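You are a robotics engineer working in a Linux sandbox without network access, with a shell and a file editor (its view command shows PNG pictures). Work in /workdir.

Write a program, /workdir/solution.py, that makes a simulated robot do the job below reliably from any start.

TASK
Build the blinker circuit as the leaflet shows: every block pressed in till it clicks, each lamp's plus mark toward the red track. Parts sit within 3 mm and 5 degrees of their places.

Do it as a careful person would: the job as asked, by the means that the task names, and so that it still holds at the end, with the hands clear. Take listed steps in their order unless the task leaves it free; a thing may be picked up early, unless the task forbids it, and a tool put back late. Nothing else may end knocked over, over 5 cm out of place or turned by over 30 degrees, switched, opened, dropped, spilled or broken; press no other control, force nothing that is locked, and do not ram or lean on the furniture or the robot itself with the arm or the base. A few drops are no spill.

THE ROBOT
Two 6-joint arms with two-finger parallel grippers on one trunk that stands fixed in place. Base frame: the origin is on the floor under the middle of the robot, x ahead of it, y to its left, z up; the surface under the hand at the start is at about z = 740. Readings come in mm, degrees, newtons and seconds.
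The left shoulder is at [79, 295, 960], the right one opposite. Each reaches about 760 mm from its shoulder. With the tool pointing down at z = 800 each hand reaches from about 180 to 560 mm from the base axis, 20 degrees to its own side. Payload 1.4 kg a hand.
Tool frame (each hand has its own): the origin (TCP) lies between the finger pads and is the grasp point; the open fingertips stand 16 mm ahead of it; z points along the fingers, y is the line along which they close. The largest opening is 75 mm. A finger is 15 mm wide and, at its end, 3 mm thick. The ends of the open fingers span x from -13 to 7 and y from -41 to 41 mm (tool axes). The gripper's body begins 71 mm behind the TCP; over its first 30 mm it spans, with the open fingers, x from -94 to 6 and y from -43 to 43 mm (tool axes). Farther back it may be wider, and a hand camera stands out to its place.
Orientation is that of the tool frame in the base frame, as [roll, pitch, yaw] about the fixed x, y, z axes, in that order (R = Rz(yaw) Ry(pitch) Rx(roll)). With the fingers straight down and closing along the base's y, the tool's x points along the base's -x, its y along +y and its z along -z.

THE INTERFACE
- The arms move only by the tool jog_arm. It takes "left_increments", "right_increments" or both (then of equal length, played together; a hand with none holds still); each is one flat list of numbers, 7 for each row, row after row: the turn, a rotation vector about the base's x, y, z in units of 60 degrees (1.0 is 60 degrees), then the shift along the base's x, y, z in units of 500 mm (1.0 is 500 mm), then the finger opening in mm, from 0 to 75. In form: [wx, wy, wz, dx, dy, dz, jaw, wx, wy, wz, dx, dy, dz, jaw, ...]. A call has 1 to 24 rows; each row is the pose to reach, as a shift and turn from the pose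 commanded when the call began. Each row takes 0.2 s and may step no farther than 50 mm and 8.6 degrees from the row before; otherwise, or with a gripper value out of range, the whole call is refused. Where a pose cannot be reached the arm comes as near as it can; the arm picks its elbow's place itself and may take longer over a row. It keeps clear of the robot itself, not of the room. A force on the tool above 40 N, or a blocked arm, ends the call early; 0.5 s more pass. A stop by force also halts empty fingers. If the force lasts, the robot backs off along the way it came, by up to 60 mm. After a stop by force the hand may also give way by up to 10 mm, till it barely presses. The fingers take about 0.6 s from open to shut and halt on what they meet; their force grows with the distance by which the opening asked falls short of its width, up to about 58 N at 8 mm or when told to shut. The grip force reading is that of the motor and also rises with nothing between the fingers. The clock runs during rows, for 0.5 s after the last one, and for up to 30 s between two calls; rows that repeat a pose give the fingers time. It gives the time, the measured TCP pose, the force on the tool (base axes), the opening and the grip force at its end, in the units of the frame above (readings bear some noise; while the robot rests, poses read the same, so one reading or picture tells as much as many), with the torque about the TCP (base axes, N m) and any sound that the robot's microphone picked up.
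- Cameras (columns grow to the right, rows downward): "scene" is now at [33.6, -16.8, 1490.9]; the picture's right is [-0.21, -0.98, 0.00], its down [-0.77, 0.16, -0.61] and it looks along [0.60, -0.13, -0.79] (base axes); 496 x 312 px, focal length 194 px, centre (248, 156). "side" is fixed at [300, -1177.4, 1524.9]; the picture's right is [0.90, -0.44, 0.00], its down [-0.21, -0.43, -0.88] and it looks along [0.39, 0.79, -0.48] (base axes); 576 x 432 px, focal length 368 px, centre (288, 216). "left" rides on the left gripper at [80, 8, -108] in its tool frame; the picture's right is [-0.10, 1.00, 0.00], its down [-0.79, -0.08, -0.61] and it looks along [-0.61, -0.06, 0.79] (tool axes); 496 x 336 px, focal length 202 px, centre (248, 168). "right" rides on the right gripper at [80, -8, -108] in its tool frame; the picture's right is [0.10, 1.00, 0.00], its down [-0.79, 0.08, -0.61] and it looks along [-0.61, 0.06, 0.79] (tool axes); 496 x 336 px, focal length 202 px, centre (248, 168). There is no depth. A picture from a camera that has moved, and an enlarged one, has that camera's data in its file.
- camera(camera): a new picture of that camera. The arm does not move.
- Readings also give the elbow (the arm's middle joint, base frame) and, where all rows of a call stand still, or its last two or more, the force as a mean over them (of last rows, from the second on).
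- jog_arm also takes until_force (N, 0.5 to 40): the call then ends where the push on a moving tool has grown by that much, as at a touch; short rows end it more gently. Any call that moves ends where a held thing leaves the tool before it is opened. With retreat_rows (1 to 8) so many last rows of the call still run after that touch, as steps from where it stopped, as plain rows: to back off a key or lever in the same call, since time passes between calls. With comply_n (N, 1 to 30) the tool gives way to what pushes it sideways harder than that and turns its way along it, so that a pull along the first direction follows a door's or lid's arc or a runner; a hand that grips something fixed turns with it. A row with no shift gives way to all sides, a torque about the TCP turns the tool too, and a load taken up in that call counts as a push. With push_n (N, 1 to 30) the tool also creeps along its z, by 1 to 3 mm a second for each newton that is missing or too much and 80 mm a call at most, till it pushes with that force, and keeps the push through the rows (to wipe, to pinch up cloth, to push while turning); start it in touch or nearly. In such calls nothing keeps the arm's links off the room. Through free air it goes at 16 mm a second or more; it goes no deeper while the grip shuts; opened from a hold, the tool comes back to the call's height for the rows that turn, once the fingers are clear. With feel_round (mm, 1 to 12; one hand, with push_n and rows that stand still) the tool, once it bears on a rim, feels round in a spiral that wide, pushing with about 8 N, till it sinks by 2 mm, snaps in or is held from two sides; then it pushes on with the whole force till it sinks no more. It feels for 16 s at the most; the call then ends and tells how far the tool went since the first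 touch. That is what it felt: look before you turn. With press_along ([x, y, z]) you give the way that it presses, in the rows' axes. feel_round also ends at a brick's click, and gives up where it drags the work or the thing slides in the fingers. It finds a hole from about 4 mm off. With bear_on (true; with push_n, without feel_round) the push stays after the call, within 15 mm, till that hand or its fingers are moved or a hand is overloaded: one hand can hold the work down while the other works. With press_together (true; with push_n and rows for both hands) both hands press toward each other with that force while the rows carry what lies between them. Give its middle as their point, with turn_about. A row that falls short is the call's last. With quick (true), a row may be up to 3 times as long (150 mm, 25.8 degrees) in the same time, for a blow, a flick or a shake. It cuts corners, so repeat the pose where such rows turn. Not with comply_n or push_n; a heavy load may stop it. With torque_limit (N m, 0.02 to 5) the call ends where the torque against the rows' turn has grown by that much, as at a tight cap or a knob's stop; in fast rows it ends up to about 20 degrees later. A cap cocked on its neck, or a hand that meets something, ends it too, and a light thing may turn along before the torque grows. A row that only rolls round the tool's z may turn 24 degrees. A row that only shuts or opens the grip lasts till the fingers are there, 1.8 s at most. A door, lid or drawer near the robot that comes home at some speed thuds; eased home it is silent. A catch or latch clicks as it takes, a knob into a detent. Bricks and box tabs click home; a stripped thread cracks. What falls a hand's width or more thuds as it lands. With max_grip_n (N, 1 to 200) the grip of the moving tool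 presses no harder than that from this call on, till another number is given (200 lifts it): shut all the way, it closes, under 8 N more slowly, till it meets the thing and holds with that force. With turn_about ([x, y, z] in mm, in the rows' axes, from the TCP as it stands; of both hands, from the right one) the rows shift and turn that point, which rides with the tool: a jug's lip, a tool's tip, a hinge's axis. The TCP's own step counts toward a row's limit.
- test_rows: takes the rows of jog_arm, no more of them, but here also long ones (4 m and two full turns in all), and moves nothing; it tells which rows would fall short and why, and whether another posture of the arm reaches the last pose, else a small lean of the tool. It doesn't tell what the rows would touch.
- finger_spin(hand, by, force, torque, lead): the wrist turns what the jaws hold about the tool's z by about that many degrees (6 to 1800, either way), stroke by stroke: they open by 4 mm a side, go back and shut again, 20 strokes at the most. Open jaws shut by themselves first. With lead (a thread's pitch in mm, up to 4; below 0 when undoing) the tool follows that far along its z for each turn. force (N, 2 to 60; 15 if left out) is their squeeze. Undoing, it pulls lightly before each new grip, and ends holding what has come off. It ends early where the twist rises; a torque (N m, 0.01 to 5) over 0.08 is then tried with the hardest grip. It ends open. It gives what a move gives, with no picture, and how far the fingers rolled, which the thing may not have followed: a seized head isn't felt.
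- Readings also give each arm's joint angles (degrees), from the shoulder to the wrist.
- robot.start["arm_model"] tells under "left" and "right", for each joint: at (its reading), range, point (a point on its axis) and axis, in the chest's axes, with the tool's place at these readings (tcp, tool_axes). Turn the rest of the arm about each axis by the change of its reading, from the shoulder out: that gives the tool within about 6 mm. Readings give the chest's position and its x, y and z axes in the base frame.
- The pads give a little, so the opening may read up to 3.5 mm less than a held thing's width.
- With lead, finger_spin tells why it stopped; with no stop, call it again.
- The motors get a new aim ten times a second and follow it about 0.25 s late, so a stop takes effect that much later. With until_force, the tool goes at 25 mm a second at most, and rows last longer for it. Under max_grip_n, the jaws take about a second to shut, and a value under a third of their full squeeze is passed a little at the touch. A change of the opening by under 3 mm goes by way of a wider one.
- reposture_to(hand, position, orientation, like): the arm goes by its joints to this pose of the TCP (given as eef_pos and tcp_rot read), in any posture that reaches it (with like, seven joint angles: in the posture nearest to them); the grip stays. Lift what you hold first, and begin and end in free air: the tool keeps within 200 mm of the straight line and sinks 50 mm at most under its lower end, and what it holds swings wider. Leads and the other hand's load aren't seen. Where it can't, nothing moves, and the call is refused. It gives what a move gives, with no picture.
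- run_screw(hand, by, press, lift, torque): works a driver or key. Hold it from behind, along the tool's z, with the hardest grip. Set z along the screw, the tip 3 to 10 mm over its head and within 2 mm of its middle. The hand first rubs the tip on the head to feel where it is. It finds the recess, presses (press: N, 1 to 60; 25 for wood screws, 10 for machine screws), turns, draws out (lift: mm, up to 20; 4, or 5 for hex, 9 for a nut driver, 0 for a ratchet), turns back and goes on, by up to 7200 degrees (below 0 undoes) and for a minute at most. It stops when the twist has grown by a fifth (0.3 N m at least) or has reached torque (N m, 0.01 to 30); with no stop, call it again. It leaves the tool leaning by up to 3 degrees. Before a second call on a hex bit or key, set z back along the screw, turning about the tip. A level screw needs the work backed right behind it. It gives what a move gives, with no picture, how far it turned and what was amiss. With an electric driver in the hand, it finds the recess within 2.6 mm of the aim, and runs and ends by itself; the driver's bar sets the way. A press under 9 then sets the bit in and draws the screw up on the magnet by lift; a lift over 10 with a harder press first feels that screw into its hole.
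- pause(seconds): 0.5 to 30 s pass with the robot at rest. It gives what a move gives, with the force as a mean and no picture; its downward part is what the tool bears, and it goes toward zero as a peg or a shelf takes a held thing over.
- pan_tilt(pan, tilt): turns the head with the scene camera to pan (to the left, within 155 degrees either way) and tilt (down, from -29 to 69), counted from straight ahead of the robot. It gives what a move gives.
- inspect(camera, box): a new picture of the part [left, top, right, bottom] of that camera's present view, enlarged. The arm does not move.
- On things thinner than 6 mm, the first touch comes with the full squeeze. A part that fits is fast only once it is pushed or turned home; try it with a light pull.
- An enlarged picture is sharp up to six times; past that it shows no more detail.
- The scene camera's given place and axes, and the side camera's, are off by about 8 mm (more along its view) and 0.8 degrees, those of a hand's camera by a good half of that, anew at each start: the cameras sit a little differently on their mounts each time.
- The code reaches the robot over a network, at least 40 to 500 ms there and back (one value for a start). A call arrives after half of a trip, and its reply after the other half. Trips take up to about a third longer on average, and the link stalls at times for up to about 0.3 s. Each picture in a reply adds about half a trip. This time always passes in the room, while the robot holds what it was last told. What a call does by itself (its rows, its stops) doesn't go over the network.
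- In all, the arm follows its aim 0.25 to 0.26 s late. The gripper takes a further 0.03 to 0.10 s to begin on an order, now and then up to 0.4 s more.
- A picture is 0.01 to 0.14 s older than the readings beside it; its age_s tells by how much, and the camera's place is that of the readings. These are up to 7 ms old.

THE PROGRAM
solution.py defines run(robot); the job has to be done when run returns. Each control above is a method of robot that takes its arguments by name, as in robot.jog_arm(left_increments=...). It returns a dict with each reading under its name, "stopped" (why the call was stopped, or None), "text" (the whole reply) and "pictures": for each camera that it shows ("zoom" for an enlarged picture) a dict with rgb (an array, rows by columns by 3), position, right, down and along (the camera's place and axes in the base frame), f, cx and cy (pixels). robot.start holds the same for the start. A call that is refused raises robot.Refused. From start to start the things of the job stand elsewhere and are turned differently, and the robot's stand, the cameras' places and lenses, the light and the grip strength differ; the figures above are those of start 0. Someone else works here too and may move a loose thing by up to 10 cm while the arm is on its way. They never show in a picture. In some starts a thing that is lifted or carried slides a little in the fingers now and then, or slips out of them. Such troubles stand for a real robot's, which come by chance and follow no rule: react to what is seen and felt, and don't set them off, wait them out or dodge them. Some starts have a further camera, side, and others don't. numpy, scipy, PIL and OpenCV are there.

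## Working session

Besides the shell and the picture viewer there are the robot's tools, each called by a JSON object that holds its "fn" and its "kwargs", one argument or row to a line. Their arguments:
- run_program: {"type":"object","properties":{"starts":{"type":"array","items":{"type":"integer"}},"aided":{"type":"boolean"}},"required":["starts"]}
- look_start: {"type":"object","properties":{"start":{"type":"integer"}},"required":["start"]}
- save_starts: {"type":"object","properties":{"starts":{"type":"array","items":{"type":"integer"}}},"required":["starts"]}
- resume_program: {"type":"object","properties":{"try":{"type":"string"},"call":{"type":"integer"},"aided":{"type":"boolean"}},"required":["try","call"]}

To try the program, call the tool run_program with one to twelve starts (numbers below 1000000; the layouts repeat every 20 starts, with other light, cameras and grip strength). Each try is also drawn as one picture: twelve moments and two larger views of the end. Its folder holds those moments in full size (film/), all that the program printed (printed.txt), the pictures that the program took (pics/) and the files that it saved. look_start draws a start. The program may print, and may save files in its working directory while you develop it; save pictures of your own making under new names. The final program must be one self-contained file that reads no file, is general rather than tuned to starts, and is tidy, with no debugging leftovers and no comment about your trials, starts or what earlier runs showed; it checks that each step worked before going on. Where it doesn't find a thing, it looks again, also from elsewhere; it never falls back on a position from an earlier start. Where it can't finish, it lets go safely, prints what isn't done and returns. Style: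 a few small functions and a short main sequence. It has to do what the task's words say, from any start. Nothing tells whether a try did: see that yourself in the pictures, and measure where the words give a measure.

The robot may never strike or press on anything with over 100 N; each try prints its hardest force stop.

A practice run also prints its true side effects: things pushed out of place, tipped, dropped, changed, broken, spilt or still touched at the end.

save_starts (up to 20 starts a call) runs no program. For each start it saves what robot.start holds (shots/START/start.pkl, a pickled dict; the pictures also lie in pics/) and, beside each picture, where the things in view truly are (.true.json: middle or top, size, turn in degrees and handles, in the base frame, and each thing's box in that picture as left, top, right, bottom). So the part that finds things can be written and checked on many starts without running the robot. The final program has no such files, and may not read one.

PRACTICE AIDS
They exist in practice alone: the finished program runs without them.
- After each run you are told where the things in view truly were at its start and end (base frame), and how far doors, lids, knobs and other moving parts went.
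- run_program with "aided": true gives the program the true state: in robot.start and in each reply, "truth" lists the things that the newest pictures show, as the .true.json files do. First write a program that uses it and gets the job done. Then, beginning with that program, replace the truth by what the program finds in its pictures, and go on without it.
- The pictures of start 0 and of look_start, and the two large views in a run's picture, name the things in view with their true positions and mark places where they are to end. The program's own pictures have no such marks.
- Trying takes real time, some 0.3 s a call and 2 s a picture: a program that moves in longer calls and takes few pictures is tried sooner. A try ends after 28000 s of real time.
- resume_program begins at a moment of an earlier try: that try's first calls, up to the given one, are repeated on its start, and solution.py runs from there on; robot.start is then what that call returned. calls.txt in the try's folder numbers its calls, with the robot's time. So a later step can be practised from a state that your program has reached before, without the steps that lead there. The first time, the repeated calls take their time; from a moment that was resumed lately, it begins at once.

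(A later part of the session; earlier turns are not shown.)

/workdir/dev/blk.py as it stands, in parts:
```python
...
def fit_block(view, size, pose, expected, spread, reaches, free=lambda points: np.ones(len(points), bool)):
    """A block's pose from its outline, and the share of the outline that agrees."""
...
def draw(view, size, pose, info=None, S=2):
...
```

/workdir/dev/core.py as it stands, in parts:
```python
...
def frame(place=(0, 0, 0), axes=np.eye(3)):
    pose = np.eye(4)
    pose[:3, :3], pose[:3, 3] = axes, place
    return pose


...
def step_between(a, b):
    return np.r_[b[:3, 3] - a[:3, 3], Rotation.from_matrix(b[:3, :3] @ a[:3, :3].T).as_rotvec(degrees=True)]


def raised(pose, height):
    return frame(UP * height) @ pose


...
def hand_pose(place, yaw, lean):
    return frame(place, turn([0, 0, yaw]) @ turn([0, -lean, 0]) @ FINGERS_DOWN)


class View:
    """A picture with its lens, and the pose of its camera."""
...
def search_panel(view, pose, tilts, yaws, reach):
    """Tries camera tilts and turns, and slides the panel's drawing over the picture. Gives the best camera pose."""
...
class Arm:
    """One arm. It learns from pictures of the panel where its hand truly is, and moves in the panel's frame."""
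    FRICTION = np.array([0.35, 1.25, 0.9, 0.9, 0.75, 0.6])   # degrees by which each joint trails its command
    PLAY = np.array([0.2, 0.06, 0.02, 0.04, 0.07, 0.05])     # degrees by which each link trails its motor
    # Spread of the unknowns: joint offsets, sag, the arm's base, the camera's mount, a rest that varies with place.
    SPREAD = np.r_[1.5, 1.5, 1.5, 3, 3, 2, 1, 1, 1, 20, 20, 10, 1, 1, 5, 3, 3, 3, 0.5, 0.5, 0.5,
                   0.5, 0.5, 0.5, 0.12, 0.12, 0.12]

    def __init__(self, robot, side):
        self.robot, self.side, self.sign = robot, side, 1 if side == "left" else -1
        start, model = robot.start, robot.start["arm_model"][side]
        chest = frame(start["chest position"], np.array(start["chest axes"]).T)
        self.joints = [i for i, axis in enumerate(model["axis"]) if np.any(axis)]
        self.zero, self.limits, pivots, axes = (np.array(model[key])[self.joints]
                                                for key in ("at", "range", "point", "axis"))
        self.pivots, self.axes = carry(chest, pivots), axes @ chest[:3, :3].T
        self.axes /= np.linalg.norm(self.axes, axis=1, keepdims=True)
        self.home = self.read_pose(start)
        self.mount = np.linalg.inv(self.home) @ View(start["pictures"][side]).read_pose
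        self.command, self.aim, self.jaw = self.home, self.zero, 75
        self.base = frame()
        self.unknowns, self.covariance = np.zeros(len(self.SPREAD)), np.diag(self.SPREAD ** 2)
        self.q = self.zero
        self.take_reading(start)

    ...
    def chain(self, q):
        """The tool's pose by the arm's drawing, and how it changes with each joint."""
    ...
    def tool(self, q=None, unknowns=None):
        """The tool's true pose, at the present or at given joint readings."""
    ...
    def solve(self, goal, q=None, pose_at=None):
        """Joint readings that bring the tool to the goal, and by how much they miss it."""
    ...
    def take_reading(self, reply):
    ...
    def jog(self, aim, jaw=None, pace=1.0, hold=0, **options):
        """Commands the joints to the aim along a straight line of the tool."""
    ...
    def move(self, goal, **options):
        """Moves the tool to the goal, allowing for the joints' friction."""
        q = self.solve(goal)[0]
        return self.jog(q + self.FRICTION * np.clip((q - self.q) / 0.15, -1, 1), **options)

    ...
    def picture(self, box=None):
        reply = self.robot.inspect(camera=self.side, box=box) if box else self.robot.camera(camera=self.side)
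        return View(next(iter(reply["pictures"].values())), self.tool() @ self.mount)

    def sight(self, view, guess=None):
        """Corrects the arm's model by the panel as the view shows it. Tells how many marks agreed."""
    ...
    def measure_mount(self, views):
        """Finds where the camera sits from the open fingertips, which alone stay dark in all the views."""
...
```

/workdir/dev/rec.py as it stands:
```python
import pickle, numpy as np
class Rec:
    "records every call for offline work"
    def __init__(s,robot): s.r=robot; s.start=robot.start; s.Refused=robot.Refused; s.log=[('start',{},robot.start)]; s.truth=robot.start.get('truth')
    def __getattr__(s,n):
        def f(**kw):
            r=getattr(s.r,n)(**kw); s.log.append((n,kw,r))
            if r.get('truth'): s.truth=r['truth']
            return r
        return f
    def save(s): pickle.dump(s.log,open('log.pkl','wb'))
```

View /workdir/pics/m.png

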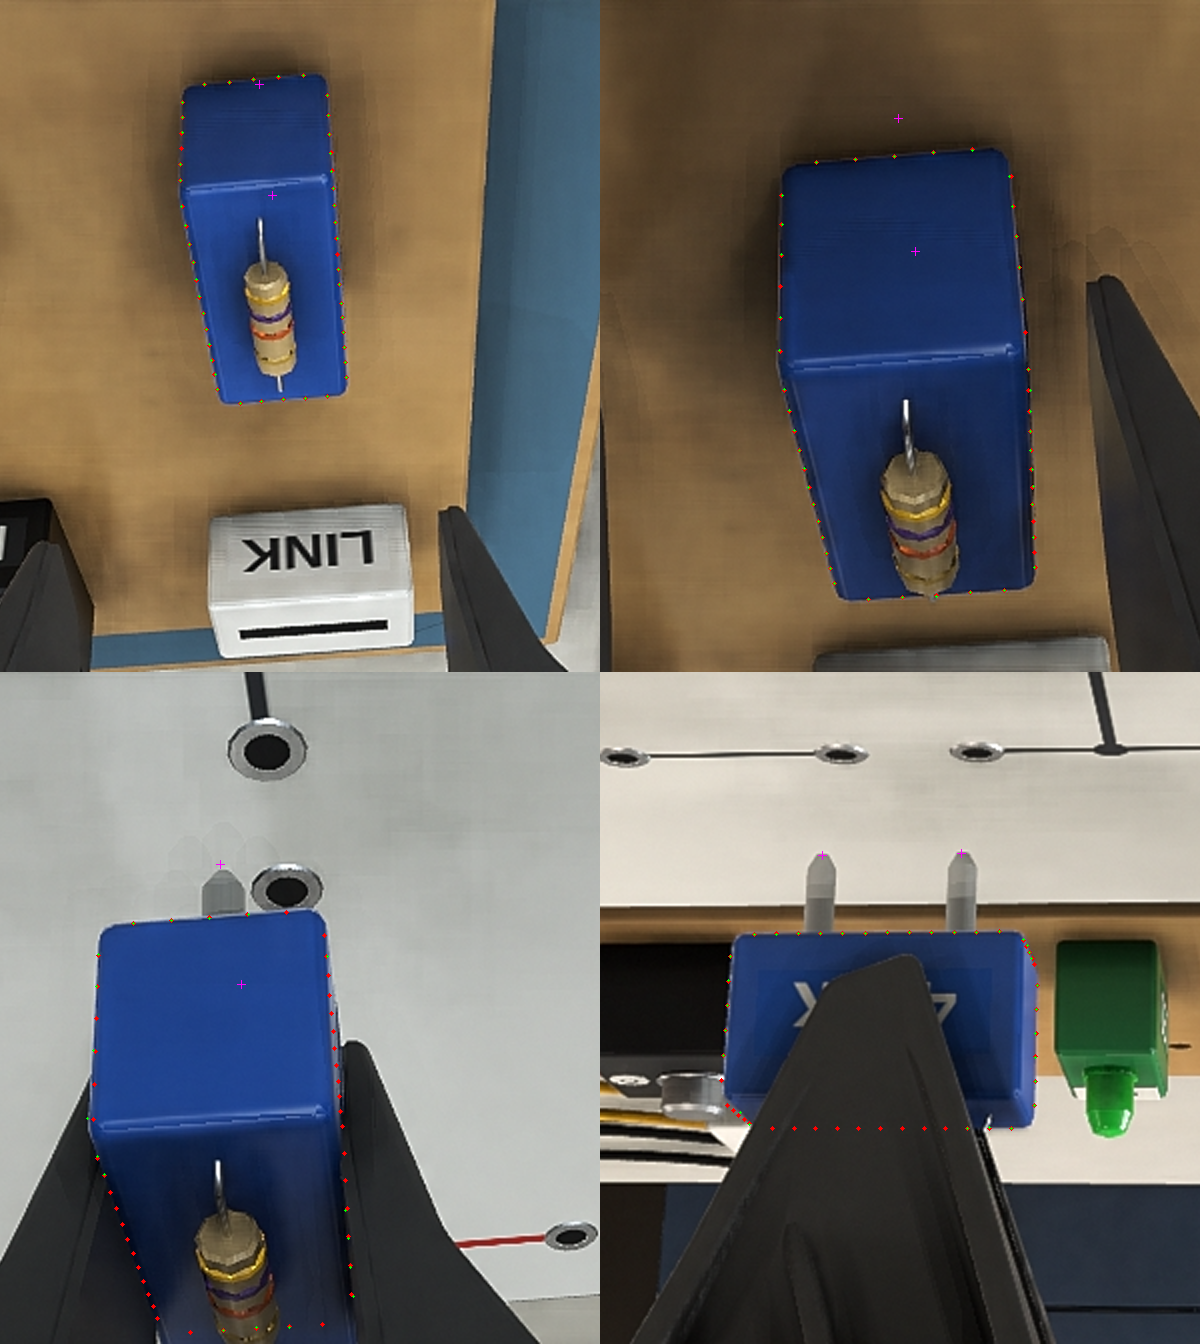

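```bash
cd /workdir; python3 - <<'EOF'
s=open('dev/core.py').read()
s=s.replace('''        self.mount = np.linalg.inv(self.home) @ View(start["pictures"][side]).read_pose
''','''        self.mount = self.read_mount = np.linalg.inv(self.home) @ View(start["pictures"][side]).read_pose
''')
s=s.replace('''        return View(next(iter(reply["pictures"].values())), self.tool() @ self.mount)
''','''        view = View(next(iter(reply["pictures"].values())))
        self.q = self.solve(view.read_pose, pose_at=lambda q: self.chain(q)[0] @ self.read_mount)[0]
        view.pose = self.tool() @ self.mount
        return view
''')
s=s.replace("20, 20, 10, 1, 1, 5, 3, 3, 3,","20, 20, 10, 1, 1, 5, 1, 1, 1,")
open('dev/core.py','w').write(s)
EOF
cat > dev/ex.py <<'EOF'
from blk import *
from rec import Rec
import pickle
np.set_printoptions(precision=2,suppress=True,linewidth=200)
O=np.array([426,-20,774.]); inv=np.linalg.inv
def calibrate(a):
    a.base=frame(-O); vs=[]
    for p,yaw in (((-50,a.sign*130,150),-40),((-70,a.sign*60,150),0),((-80,a.sign*90,190),-20)):
        a.move(hand_pose(p,a.sign*yaw,0),hold=2); vs.append(a.picture([124,60,372,228]))
    print('mount',a.measure_mount(vs),a.mount[:3,3])
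    v=a.picture(); g=search_panel(v,v.pose,(-6,-3,0,3,6),range(-12,13,3),120)
    print(a.sight(v,g))
    for p,yaw,lean in (((-50,a.sign*60,90),0,20),((-20,a.sign*70,70),-a.sign*80,15),((-40,a.sign*170,120),0,10)):
        a.move(hand_pose(p,yaw,lean),hold=2); v=a.picture(); p0=v.pose
        g=search_panel(v,v.pose,(-2,0,2),(-2,0,2),20)
        print(a.sight(v,g),step_between(p0,v.pose))
def tr(robot,name,near):
    c=[t for t in robot.truth if t['name'].startswith(name)]
    t=min(c,key=lambda t:np.linalg.norm(np.array(t['centre'])-O-near)); print('   truth',np.array(t['centre'])-O,t['yaw'],t['tilt'],t['foot_top_z']); return t
def servo(a,goal,n=6,tol=0.7,v=True):
    for i in range(n):
        q=a.solve(goal)[0]; e=q-a.q; u=a.aim-a.q
        same=(u*e>0)&(np.abs(u)>0.5*a.FRICTION)&(np.abs(e)<1.5)
        aim=np.where(np.abs(e)<0.06,a.aim,np.where(same,a.aim+e,q+0.8*a.FRICTION*np.sign(e)))
        a.jog(aim,hold=2); e=step_between(a.tool(),goal)
        if v: print('   servo',e,a.aim-a.q)
        if np.abs(e[:2]).max()<tol and abs(e[2])<2*tol: break
def say(a,r): print('  ',r['stopped'],a.tool()[:3,3],'F',a.force,'gap',a.gap,r[a.side+'_finger_force'],'u',a.aim-a.q,[l for l in r['text'].split('\n') if not l.startswith(('left_','right_','chest','head','t:','left joints','right joints'))])
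HELD=[177,108,319,204]
free=lambda p:(p[:,0]<-11)|(p[:,0]>17.5)
EOF
cat > solution.py <<'EOF'
import sys; sys.path.insert(0,'/workdir/dev')
from ex import *
def run(robot):
    robot=Rec(robot); views=[]; rng=np.random.default_rng(0)
    try:
        L=Arm(robot,'left'); calibrate(L); size=(38,19,22)
        def shot(a,box,tag):
            v=a.picture(box); views.append((tag,v,a.tool())); return v
        grip=hand_pose((-3,0,20),0,20)
        src=frame((-10,301,-8))
        L.move(raised(src@grip,40),jaw=45,hold=2); print(L.sight(shot(L,None,'pre')))
        v=shot(L,[165,70,331,182],'prez')
        S,sh,info=fit_block(v,size,src,src,np.diag([5,5,2,1,1,3.])**2,(5,3,1.5,.8,.6)); print('src',step_between(src,S),sh)
        G=S@grip; servo(L,raised(G,10),2); servo(L,G,4,1)
        r=L.jog(L.aim,jaw=0,hold=3); say(L,r)
        r=L.move(raised(G,50),pace=0.2); say(L,r)
        dst=frame((8,95,0)); held=inv(grip)
        def inhand():
            nonlocal held
            v=shot(L,HELD,'held'); T=L.tool(); P=T@held
            Q,sh,info=fit_block(v,size,P,P,np.diag([3,1,3,1,5,1.])**2,(4,2,1,.6),free); held=inv(T)@Q
            print('held',step_between(inv(grip),held),sh,'block',step_between(dst,Q)); cv2.imwrite(f'held{len(views)}.png',draw(v,size,Q,info))
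        L.move(raised(dst@grip,50),hold=2); print(L.sight(shot(L,None,'over'))); inhand(); tr(robot,'blue res',dst[:3,3])
        for k,off in enumerate([(0,0),(1.5,0),(0,1.5),(-2.5,0),(0,-2.5),(3.5,0),(0,3.5),(0,0)]):
            print('== try',off)
            goal=lambda h:frame((*off,h))@dst@inv(held)
            L.move(goal(28),hold=1); servo(L,goal(18),3,v=False); print(L.sight(shot(L,None,'over'))); 
            if k%3==0: inhand()
            servo(L,goal(15),5)
            for h in (12,9,6):
                q=L.solve(goal(h))[0]; r=L.jog(L.aim+q-L.solve(goal(h+3))[0],hold=1); print('  ',h,step_between(dst,L.tool()@held),L.force,r['stopped'])
            inhand()
        r=robot.jog_arm(left_increments=[0,0,0,0,0,0,0]*24,push_n=25,press_along=[0,0,-1]); L.take_reading(r); say(L,r); print(step_between(dst,L.tool()@held))
        inhand(); tr(robot,'blue res',dst[:3,3])
    finally:
        robot.save(); pickle.dump(views,open('views.pkl','wb'))
EOF
```

```text
(no output)
```

{"fn": "run_program", "kwargs": {
  "starts": [8],
  "aided": true
}}

```text
start 8: the program ran to its end; ended at 141 s after 135 calls; force stops 1, the hardest at 40 N; side effects: bl r3 is still touched; picture: runs/009_start8/film.png
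truly, at the start (base frame, mm): transistor block middle [496.0, 215.0, 774.0], turned -90.0 degrees; transistor block middle [336.0, -321.0, 774.0], turned 0.0 degrees; capacitor block middle [336.0, 215.0, 776.0], turned -90.0 degrees; capacitor block middle [496.0, -321.0, 776.0], turned -90.0 degrees; yellow resistor block middle [416.0, -255.0, 773.0], turned -90.0 degrees; yellow resistor block middle [336.0, 281.0, 773.0], turned 0.0 degrees; blue resistor block middle [416.0, 281.0, 773.0], turned -90.0 degrees; blue resistor block middle [496.0, -255.0, 773.0], turned 0.0 degrees; red lamp block middle [416.0, -321.0, 776.0], turned -90.0 degrees; green lamp block middle [416.0, 215.0, 776.0], turned 0.0 degrees; key block middle [336.0, -255.0, 774.0], turned -90.0 degrees; bridge block middle [496.0, 281.0, 770.0], turned -90.0 degrees; knurled nut middle [519.0, -445.0, 757.0], turned 180.0 degrees; socket panel middle [426.0, -20.0, 762.0], turned -90.0 degrees; blue work board middle [416.0, -20.0, 753.0], turned -90.0 degrees; red banana plug middle [520.0, 360.0, 746.0], turned 94.0 degrees
truly, at the end (base frame, mm): transistor block middle [496.0, 215.0, 774.0], turned -90.0 degrees; transistor block middle [336.0, -321.0, 774.0], turned 0.0 degrees; capacitor block middle [336.0, 215.0, 776.0], turned -90.0 degrees; capacitor block middle [496.0, -321.0, 776.0], turned -90.0 degrees; yellow resistor block middle [416.0, -255.0, 773.0], turned -90.0 degrees; yellow resistor block middle [336.0, 281.0, 773.0], turned 0.0 degrees; blue resistor block middle [434.0, 75.0, 781.0], turned -90.0 degrees; blue resistor block middle [496.0, -255.0, 773.0], turned 0.0 degrees; red lamp block middle [416.0, -321.0, 776.0], turned -90.0 degrees; green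 lamp block middle [416.0, 215.0, 776.0], turned 0.0 degrees; key block middle [336.0, -255.0, 774.0], turned -90.0 degrees; bridge block middle [496.0, 281.0, 770.0], turned -90.0 degrees; socket panel middle [426.0, -20.0, 762.0], turned -90.0 degrees; blue work board middle [416.0, -20.0, 753.0], turned -90.0 degrees; red banana plug middle [520.0, 360.0, 746.0], turned 94.0 degrees; blinker leaflet middle [711.0, -84.0, 873.0], turned -97.0 degrees
1  1.39 -1.03 -0.7  -0.38  0.62]
   servo [-1.11  0.93 -0.73  0.23  0.07  0.11] [ 0.22  1.28 -0.75 -0.7   0.72  0.67]
   servo [ 0.42 -0.42  0.87  0.   -0.15  0.09] [-0.16 -1.01  0.61 -0.63  0.77  0.69]
   12 [ 3.22  0.36 13.07 -0.08  0.07  0.  ] [ 2.5 -2.5 -0.8] None
   9 [ 4.09 -0.4  12.41 -0.29 -0.25  0.05] [ 4.5 -1.9  0.3] None
   6 [ 4.84 -0.84 11.76 -0.46 -0.48  0.08] [ 2.7 -1.  -0.3] None
held [-0.23 -2.53 -1.1   1.    0.07  0.49] 0.3076923076923077 block [ 3.91 -0.7  12.18  0.03  0.37  0.22]
== try (0, 3.5)
160
held [ 0.44 -5.4  -2.   -0.39  0.86 -0.81] 0.8076923076923077 block [-1.27  0.39 17.19  0.85  0.88  1.5 ]
   servo [ 0.99 -2.18  2.31 -0.08 -0.41 -0.17] [-0.05 -1.2   0.43 -0.63 -0.39 -0.42]
   servo [ 1.85 -1.82  2.06 -0.11 -0.54 -0.08] [ 0.3  -1.27 -0.94  0.53  0.73  0.46]
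   servo [ 0.15 -0.46  0.69  0.03 -0.11 -0.06] [ 0.24 -1.27 -0.98 -0.63  0.75  0.43]
   12 [ 1.48  2.95 14.58 -0.19 -0.29  0.07] [-0.5  0.6 -2.5] None
   9 [ 3.75  1.2  14.8  -0.53 -0.78  0.08] [ 0.1  0.1 -0.2] None
   6 [ 6.19 -0.18 15.16 -0.84 -1.33  0.07] [ 1.1 -1.1 -0.3] None
held [-0.28 -6.06 -1.04  0.32 -0.09  0.44] 0.7692307692307693 block [ 7.26 -0.74 14.6  -1.06 -2.31 -1.26]
== try (0, 0)
164
   servo [ 0.54  1.62 -1.1   0.07 -0.03  0.27] [ 0.06  0.96  0.87 -0.9  -0.57  0.5 ]
   servo [ 0.75 -0.18  0.3  -0.01 -0.06  0.08] [-0.21  0.97  0.65 -0.78  0.58  0.49]
   servo [ 1.39  0.84  0.32  0.09 -0.08 -0.07] [ 0.09  0.98 -0.92  0.74  0.59  0.21]
   servo [ 0.18  0.19 -1.24  0.03 -0.14 -0.22] [-0.19  0.95 -0.64  0.24  0.57 -0.67]
   12 [-1.06  0.66 13.96  0.18  0.46  0.17] [-4.2  2.4  0.4] None
   9 [-1.65  1.01 11.4   0.35  0.69  0.15] [-4.3  2.6  1. ] None
   6 [-1.56  0.95 11.42  0.34  0.68  0.15] [-3.3  0.7  2.6] None
held [-0.29 -6.33 -1.09  0.85 -0.1   1.01] 0.7307692307692307 block [-1.68  1.07 11.31  0.03  0.68 -0.46]
   stopped in row 16 (left hand): the force on the tool passed its limit at 40 N (the readings are from after the stop); the commanded pose is now the measured one [ 7.54 99.81 14.64] F [-1.  -0.4  2.6] gap 18.0 52.8 u [-0.27 -0.85 -0.35  1.8   0.44  0.47] ['stops so far: 1, the hardest at 40 N', 'stopped in row 16 (left hand): the force on the tool passed its limit at 40 N (the readings are from after the stop); the commanded pose is now the measured one']
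[ 2.32 -1.32 -4.32  0.22  0.1  -1.73]
held [-0.97 -6.39 -2.84  1.09 -0.6   0.98] 0.9230769230769231 block [ 2.01 -1.3  -2.23 -0.03 -0.39 -1.75]
   truth [ 8. 95.  7.] -90.0 0 [761.0, 802.0]
```

```bash
cd /workdir; d=$(ls -d runs/* | tail -1); cat $d/printed.txt | head -110; ls $d
```

```text
mount False [  79.47    7.88 -107.97]
248
260 [-1.12  1.45 -0.76  0.36  0.35 -0.19]
237 [ 4.41 -3.3   0.28  0.37 -0.54  0.03]
290 [-0.8   0.26  0.22 -0.39  0.08 -0.07]
28
src [ 1.54 -0.22 -1.33 -0.61  0.18 -0.3 ] 0.9130434782608695
   servo [ 2.75 -1.53  2.28 -0.17 -0.77  0.07] [ 0.33  0.59  0.71 -1.12 -0.74 -0.34]
   servo [ 0.1  -0.53  1.99  0.13 -0.14  0.07] [ 0.32 -1.31  0.7  -0.84 -0.5   0.61]
   servo [ 1.89 -0.13  1.71  0.08 -0.25 -0.02] [ 0.24  0.84  0.36 -0.5   0.63  0.55]
   servo [ 1.58 -0.34  0.65  0.05 -0.38 -0.21] [ 0.25 -1.01 -0.72  0.39  0.56  0.42]
   servo [ 1.14 -0.23  0.36  0.03 -0.36 -0.23] [ 0.23 -1.02 -0.62 -1.04  0.52 -0.63]
   servo [-0.94 -0.54 -0.1   0.07  0.17 -0.12] [-0.1  -0.98  0.76 -0.85 -0.48 -0.6 ]
   None [-10.51 304.51  10.68] F [3.8 0.2 0.2] gap 18.4 53.2 u [-0.02 -0.99  0.75 -0.87 -1.17 -0.33] []
   None [-11.16 301.55  60.99] F [-0.7  0.6 -3.3] gap 18.3 53.2 u [ 0.26 -1.18 -0.81  0.81 -0.86  0.47] []
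187
held [-0.58  0.   -0.67 -0.04 -0.62  0.11] 0.2692307692307692 block [-5.23 -0.54 49.5   0.13 -0.29 -0.21]
   truth [ 0. 89. 58.] -90.0 0 [812.0, 853.0]
== try (0, 0)
170
held [ 0.1  -0.84 -1.61 -0.24  0.56  0.07] 0.34615384615384615 block [-2.39 -1.16 18.67  0.24  1.35  0.09]
   servo [ 2.12  0.54  2.69  0.01 -0.5  -0.01] [-0.32 -1.14  0.59 -0.73  0.72 -0.63]
   servo [ 1.18 -0.52  2.55 -0.31 -0.22  0.02] [-0.31 -1.37 -0.82 -0.63  0.5  -0.6 ]
   servo [ 1.92 -0.85  1.31 -0.37 -0.35  0.16] [-0.31 -1.41 -0.9   0.42 -0.64 -0.48]
   servo [-1.39  0.63 -1.28 -0.07  0.1   0.06] [-0.25 -1.42 -0.38 -1.02 -0.63  0.52]
   servo [-0.64  1.04  0.35  0.16  0.12  0.1 ] [ 0.16 -1.4   0.74 -0.73 -0.45  0.47]
   12 [ 0.48 -0.69 12.97 -0.25 -0.24 -0.04] [ 3.9 -2.3 -1.8] None
   9 [ 1.44 -2.6  13.13 -0.51 -0.56 -0.08] [ 2.8 -2.5 -0.1] None
   6 [ 1.19 -2.35 12.29 -0.52 -0.59 -0.08] [ 3.6 -1.8  0.4] None
held [ 0.07 -1.08 -1.59 -0.2   0.69  0.28] 0.38461538461538464 block [ 1.3  -2.41 11.88 -0.45 -0.49 -0.21]
== try (1.5, 0)
163
   servo [ 1.01  0.13 -0.14  0.07  0.09 -0.02] [ 0.14  1.24  0.31 -0.49 -0.59 -0.74]
   servo [ 2.09 -2.    2.07 -0.37 -0.52  0.03] [-0.15  1.03 -0.9   0.42 -0.58 -0.53]
   servo [-0.13  0.39  0.53 -0.   -0.06  0.03] [ 0.18 -1.09 -0.76 -0.71 -0.54  0.44]
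   12 [ 4.04 -1.86 15.   -0.33 -0.46 -0.05] [ 1.4  0.  -1.5] None
   9 [ 6.57 -3.34 15.27 -0.64 -1.04 -0.02] [ 1.2  0.2 -0.5] None
   6 [ 8.22 -4.44 15.92 -0.9  -1.4  -0.03] [ 0.8 -0.9  0.3] None
held [ 0.1  -1.09 -1.6  -0.03  0.61  0.39] 0.38461538461538464 block [ 8.04 -4.56 15.87 -1.01 -1.5  -0.14]
== try (0, 1.5)
165
   servo [ 3.32 -1.67  2.91 -0.3  -0.36  0.45] [-0.22  1.01 -0.1  -0.34 -0.54 -0.37]
   servo [ 2.51 -0.72  0.67 -0.26 -0.38  0.22] [-0.24  1.01 -0.94  0.41  0.56  0.56]
   servo [-0.89  0.72 -1.4   0.17  0.1  -0.22] [-0.16  0.99 -0.67 -0.85  0.57  0.3 ]
   servo [ 1.68  0.11  1.17 -0.06 -0.09  0.22] [ 0.1   1.    0.31 -0.57  0.56 -0.36]
   servo [ 1.77 -1.3   1.39 -0.15 -0.24  0.06] [-0.18  1.   -1.13  0.78  0.57  0.52]
   12 [-1.91  2.92 12.98  0.21  0.32 -0.05] [-4.7  2.5  0.2] None
   9 [-2.27  3.18 12.33  0.26  0.45 -0.03] [-3.   2.   0.8] None
   6 [-2.26  3.16 11.49  0.27  0.48 -0.03] [-2.4  0.   3.4] None
held [-0.48 -1.21 -0.78  0.22 -0.05  0.33] 0.38461538461538464 block [-1.54  3.07 10.78  0.04 -0.2  -0.01]
== try (-2.5, 0)
169
held [-0.78 -1.25 -0.38  0.38 -0.63  0.46] 0.38461538461538464 block [-1.   -0.29 18.54 -0.26 -0.61 -0.26]
   servo [ 0.32 -1.42 -0.93 -0.03  0.01  0.04] [-0.1   1.24 -0.8   0.68 -0.52  0.69]
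   servo [ 1.31 -1.09  0.6  -0.17 -0.17  0.05] [ 0.2   1.27 -1.06  0.66  0.51  0.72]
   servo [-0.66 -0.53  0.3  -0.05 -0.05 -0.04] [-0.12  1.05 -0.89 -0.76 -0.54  0.7 ]
   12 [-0.45 -0.21 14.46 -0.13 -0.21  0.07] [-4.7  2.5  0.6] None
   9 [ 0.4  -1.24 11.65 -0.21 -0.32  0.02] [-4.3  2.6  1.3] None
   6 [ 1.43 -2.11 10.84 -0.29 -0.49 -0.02] [-3.2  2.4  2.1] None
held [-0.86 -2.28 -0.25  1.4  -0.68  0.14] 0.5 block [ 1.24 -2.8  10.65 -1.34 -0.53  0.04]
== try (0, -2.5)
169
   servo [ 1.5   0.7  -0.46  0.12 -0.04  0.21] [-0.29  1.41  0.24 -0.57  0.68 -0.41]
   servo [ 2.72 -0.32  1.88 -0.15 -0.42  0.23] [-0.28  1.32 -1.07  0.66  0.74  0.52]
   servo [ 2.02 -0.71  1.32 -0.11 -0.41  0.13] [-0.2  -0.97 -1.28  0.56  0.82  0.51]
   servo [-1.53  2.43 -1.97  0.2   0.24  0.13] [ 0.09 -0.98 -0.7  -0.88  0.79  0.41]
   servo [ 0.5  -0.39  1.33 -0.05 -0.04  0.31] [-0.19 -0.96  0.42 -0.54  0.82 -0.15]
   12 [ 0.84 -3.21 13.55 -0.14 -0.33 -0.38] [ 3.9 -3.1  0.8] None
   9 [ 1.78 -3.4  13.4  -0.25 -0.54 -0.32] [ 3.4 -3.3 -0.6] None
   6 [ 0.85 -3.29 11.45 -0.33 -0.57 -0.31] [ 2.8 -2.7  0.9] None
held [-0.91 -2.51 -0.2   1.48 -0.78  0.41] 0.38461538461538464 block [ 0.84 -3.11 11.25 -0.25 -0.68 -0.51]
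== try (3.5, 0)
164
   servo [ 1.63 -0.18 -0.45 -0.11 -0.08  0.27] [-0.28  1.2   0.39 -0.72  0.55 -0.28]
   servo [ 1.54 -0.36 -0.38  0.03 -0.16  0.24] [-0.21  1.39 -1.03 -0.7  -0.38  0.62]
   servo [-1.11  0.93 -0.73  0.23  0.07  0.11] [ 0.22  1.28 -0.75 -0.7   0.72  0.67]
   servo [ 0.42 -0.42  0.87  0.   -0.15  0.09] [-0.16 -1.01  0.61 -0.63  0.77  0.69]
   12 [ 3.22  0.36 13.07 -0.08  0.07  0.  ] [ 2.5 -2.5 -0.8] None
   9 [ 4.09 -0.4  12.41 -0.29 -0.25  0.05] [ 4.5 -1.9  0.3] None
   6 [ 4.84 -0.84 11.76 -0.46 -0.48  0.08] [ 2.7 -1.  -0.3] None
held [-0.23 -2.53 -1.1   1.    0.07  0.49] 0.3076923076923077 block [ 3.91 -0.7  12.18  0.03  0.37  0.22]
== try (0, 3.5)
160
held [ 0.44 -5.4  -2.   -0.39  0.86 -0.81] 0.8076923076923077 block [-1.27  0.39 17.19  0.85  0.88  1.5 ]
   servo [ 0.99 -2.18  2.31 -0.08 -0.41 -0.17] [-0.05 -1.2   0.43 -0.63 -0.39 -0.42]
   servo [ 1.85 -1.82  2.06 -0.11 -0.54 -0.08] [ 0.3  -1.27 -0.94  0.53  0.73  0.46]
   servo [ 0.15 -0.46  0.69  0.03 -0.11 -0.06] [ 0.24 -1.27 -0.98 -0.63  0.75  0.43]
   12 [ 1.48  2.95 14.58 -0.19 -0.29  0.07] [-0.5  0.6 -2.5] None
   9 [ 3.75  1.2  14.8  -0.53 -0.78  0.08] [ 0.1  0.1 -0.2] None
   6 [ 6.19 -0.18 15.16 -0.84 -1.33  0.07] [ 1.1 -1.1 -0.3] None
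held [-0.28 -6.06 -1.04  0.32 -0.09  0.44] 0.7692307692307693 block [ 7.26 -0.74 14.6  -1.06 -2.31 -1.26]
== try (0, 0)
164
   servo [ 0.54  1.62 -1.1   0.07 -0.03  0.27] [ 0.06  0.96  0.87 -0.9  -0.57  0.5 ]
   servo [ 0.75 -0.18  0.3  -0.01 -0.06  0.08] [-0.21  0.97  0.65 -0.78  0.58  0.49]
   servo [ 1.39  0.84  0.32  0.09 -0.08 -0.07] [ 0.09  0.98 -0.92  0.74  0.59  0.21]
   servo [ 0.18  0.19 -1.24  0.03 -0.14 -0.22] [-0.19  0.95 -0.64  0.24  0.57 -0.67]
   12 [-1.06  0.66 13.96  0.18  0.46  0.17] [-4.2  2.4  0.4] None
   9 [-1.65  1.01 11.4   0.35  0.69  0.15] [-4.3  2.6  1. ] None
   6 [-1.56  0.95 11.42  0.34  0.68  0.15] [-3.3  0.7  2.6] None
held [-0.29 -6.33 -1.09  0.85 -0.1   1.01] 0.7307692307692307 block [-1.68  1.07 11.31  0.03  0.68 -0.46]
   stopped in row 16 (left hand): the force on the tool passed its limit at 40 N (the readings are from after the stop); the commanded pose is now the measured one [ 7.54 99.81 14.64] F [-1.  -0.4  2.6] gap 18.0 52.8 u [-0.27 -0.85 -0.35  1.8   0.44  0.47] ['stops so far: 1, the hardest at 40 N', 'stopped in row 16 (left hand): the force on the tool passed its limit at 40 N (the readings are from after the stop); the commanded pose is now the measured one']
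[ 2.32 -1.32 -4.32  0.22  0.1  -1.73]
held [-0.97 -6.39 -2.84  1.09 -0.6   0.98] 0.9230769230769231 block [ 2.01 -1.3  -2.23 -0.03 -0.39 -1.75]
   truth [ 8. 95.  7.] -90.0 0 [761.0, 802.0]
calls.txt
film
film.png
held11.png
held13.png
held14.png
held16.png
held18.png
held20.png
held21.png
held23.png
held24.png
held4.png
held6.png
held7.png
held9.png
log.pkl
pics
printed.txt
solution.py
views.pkl
```

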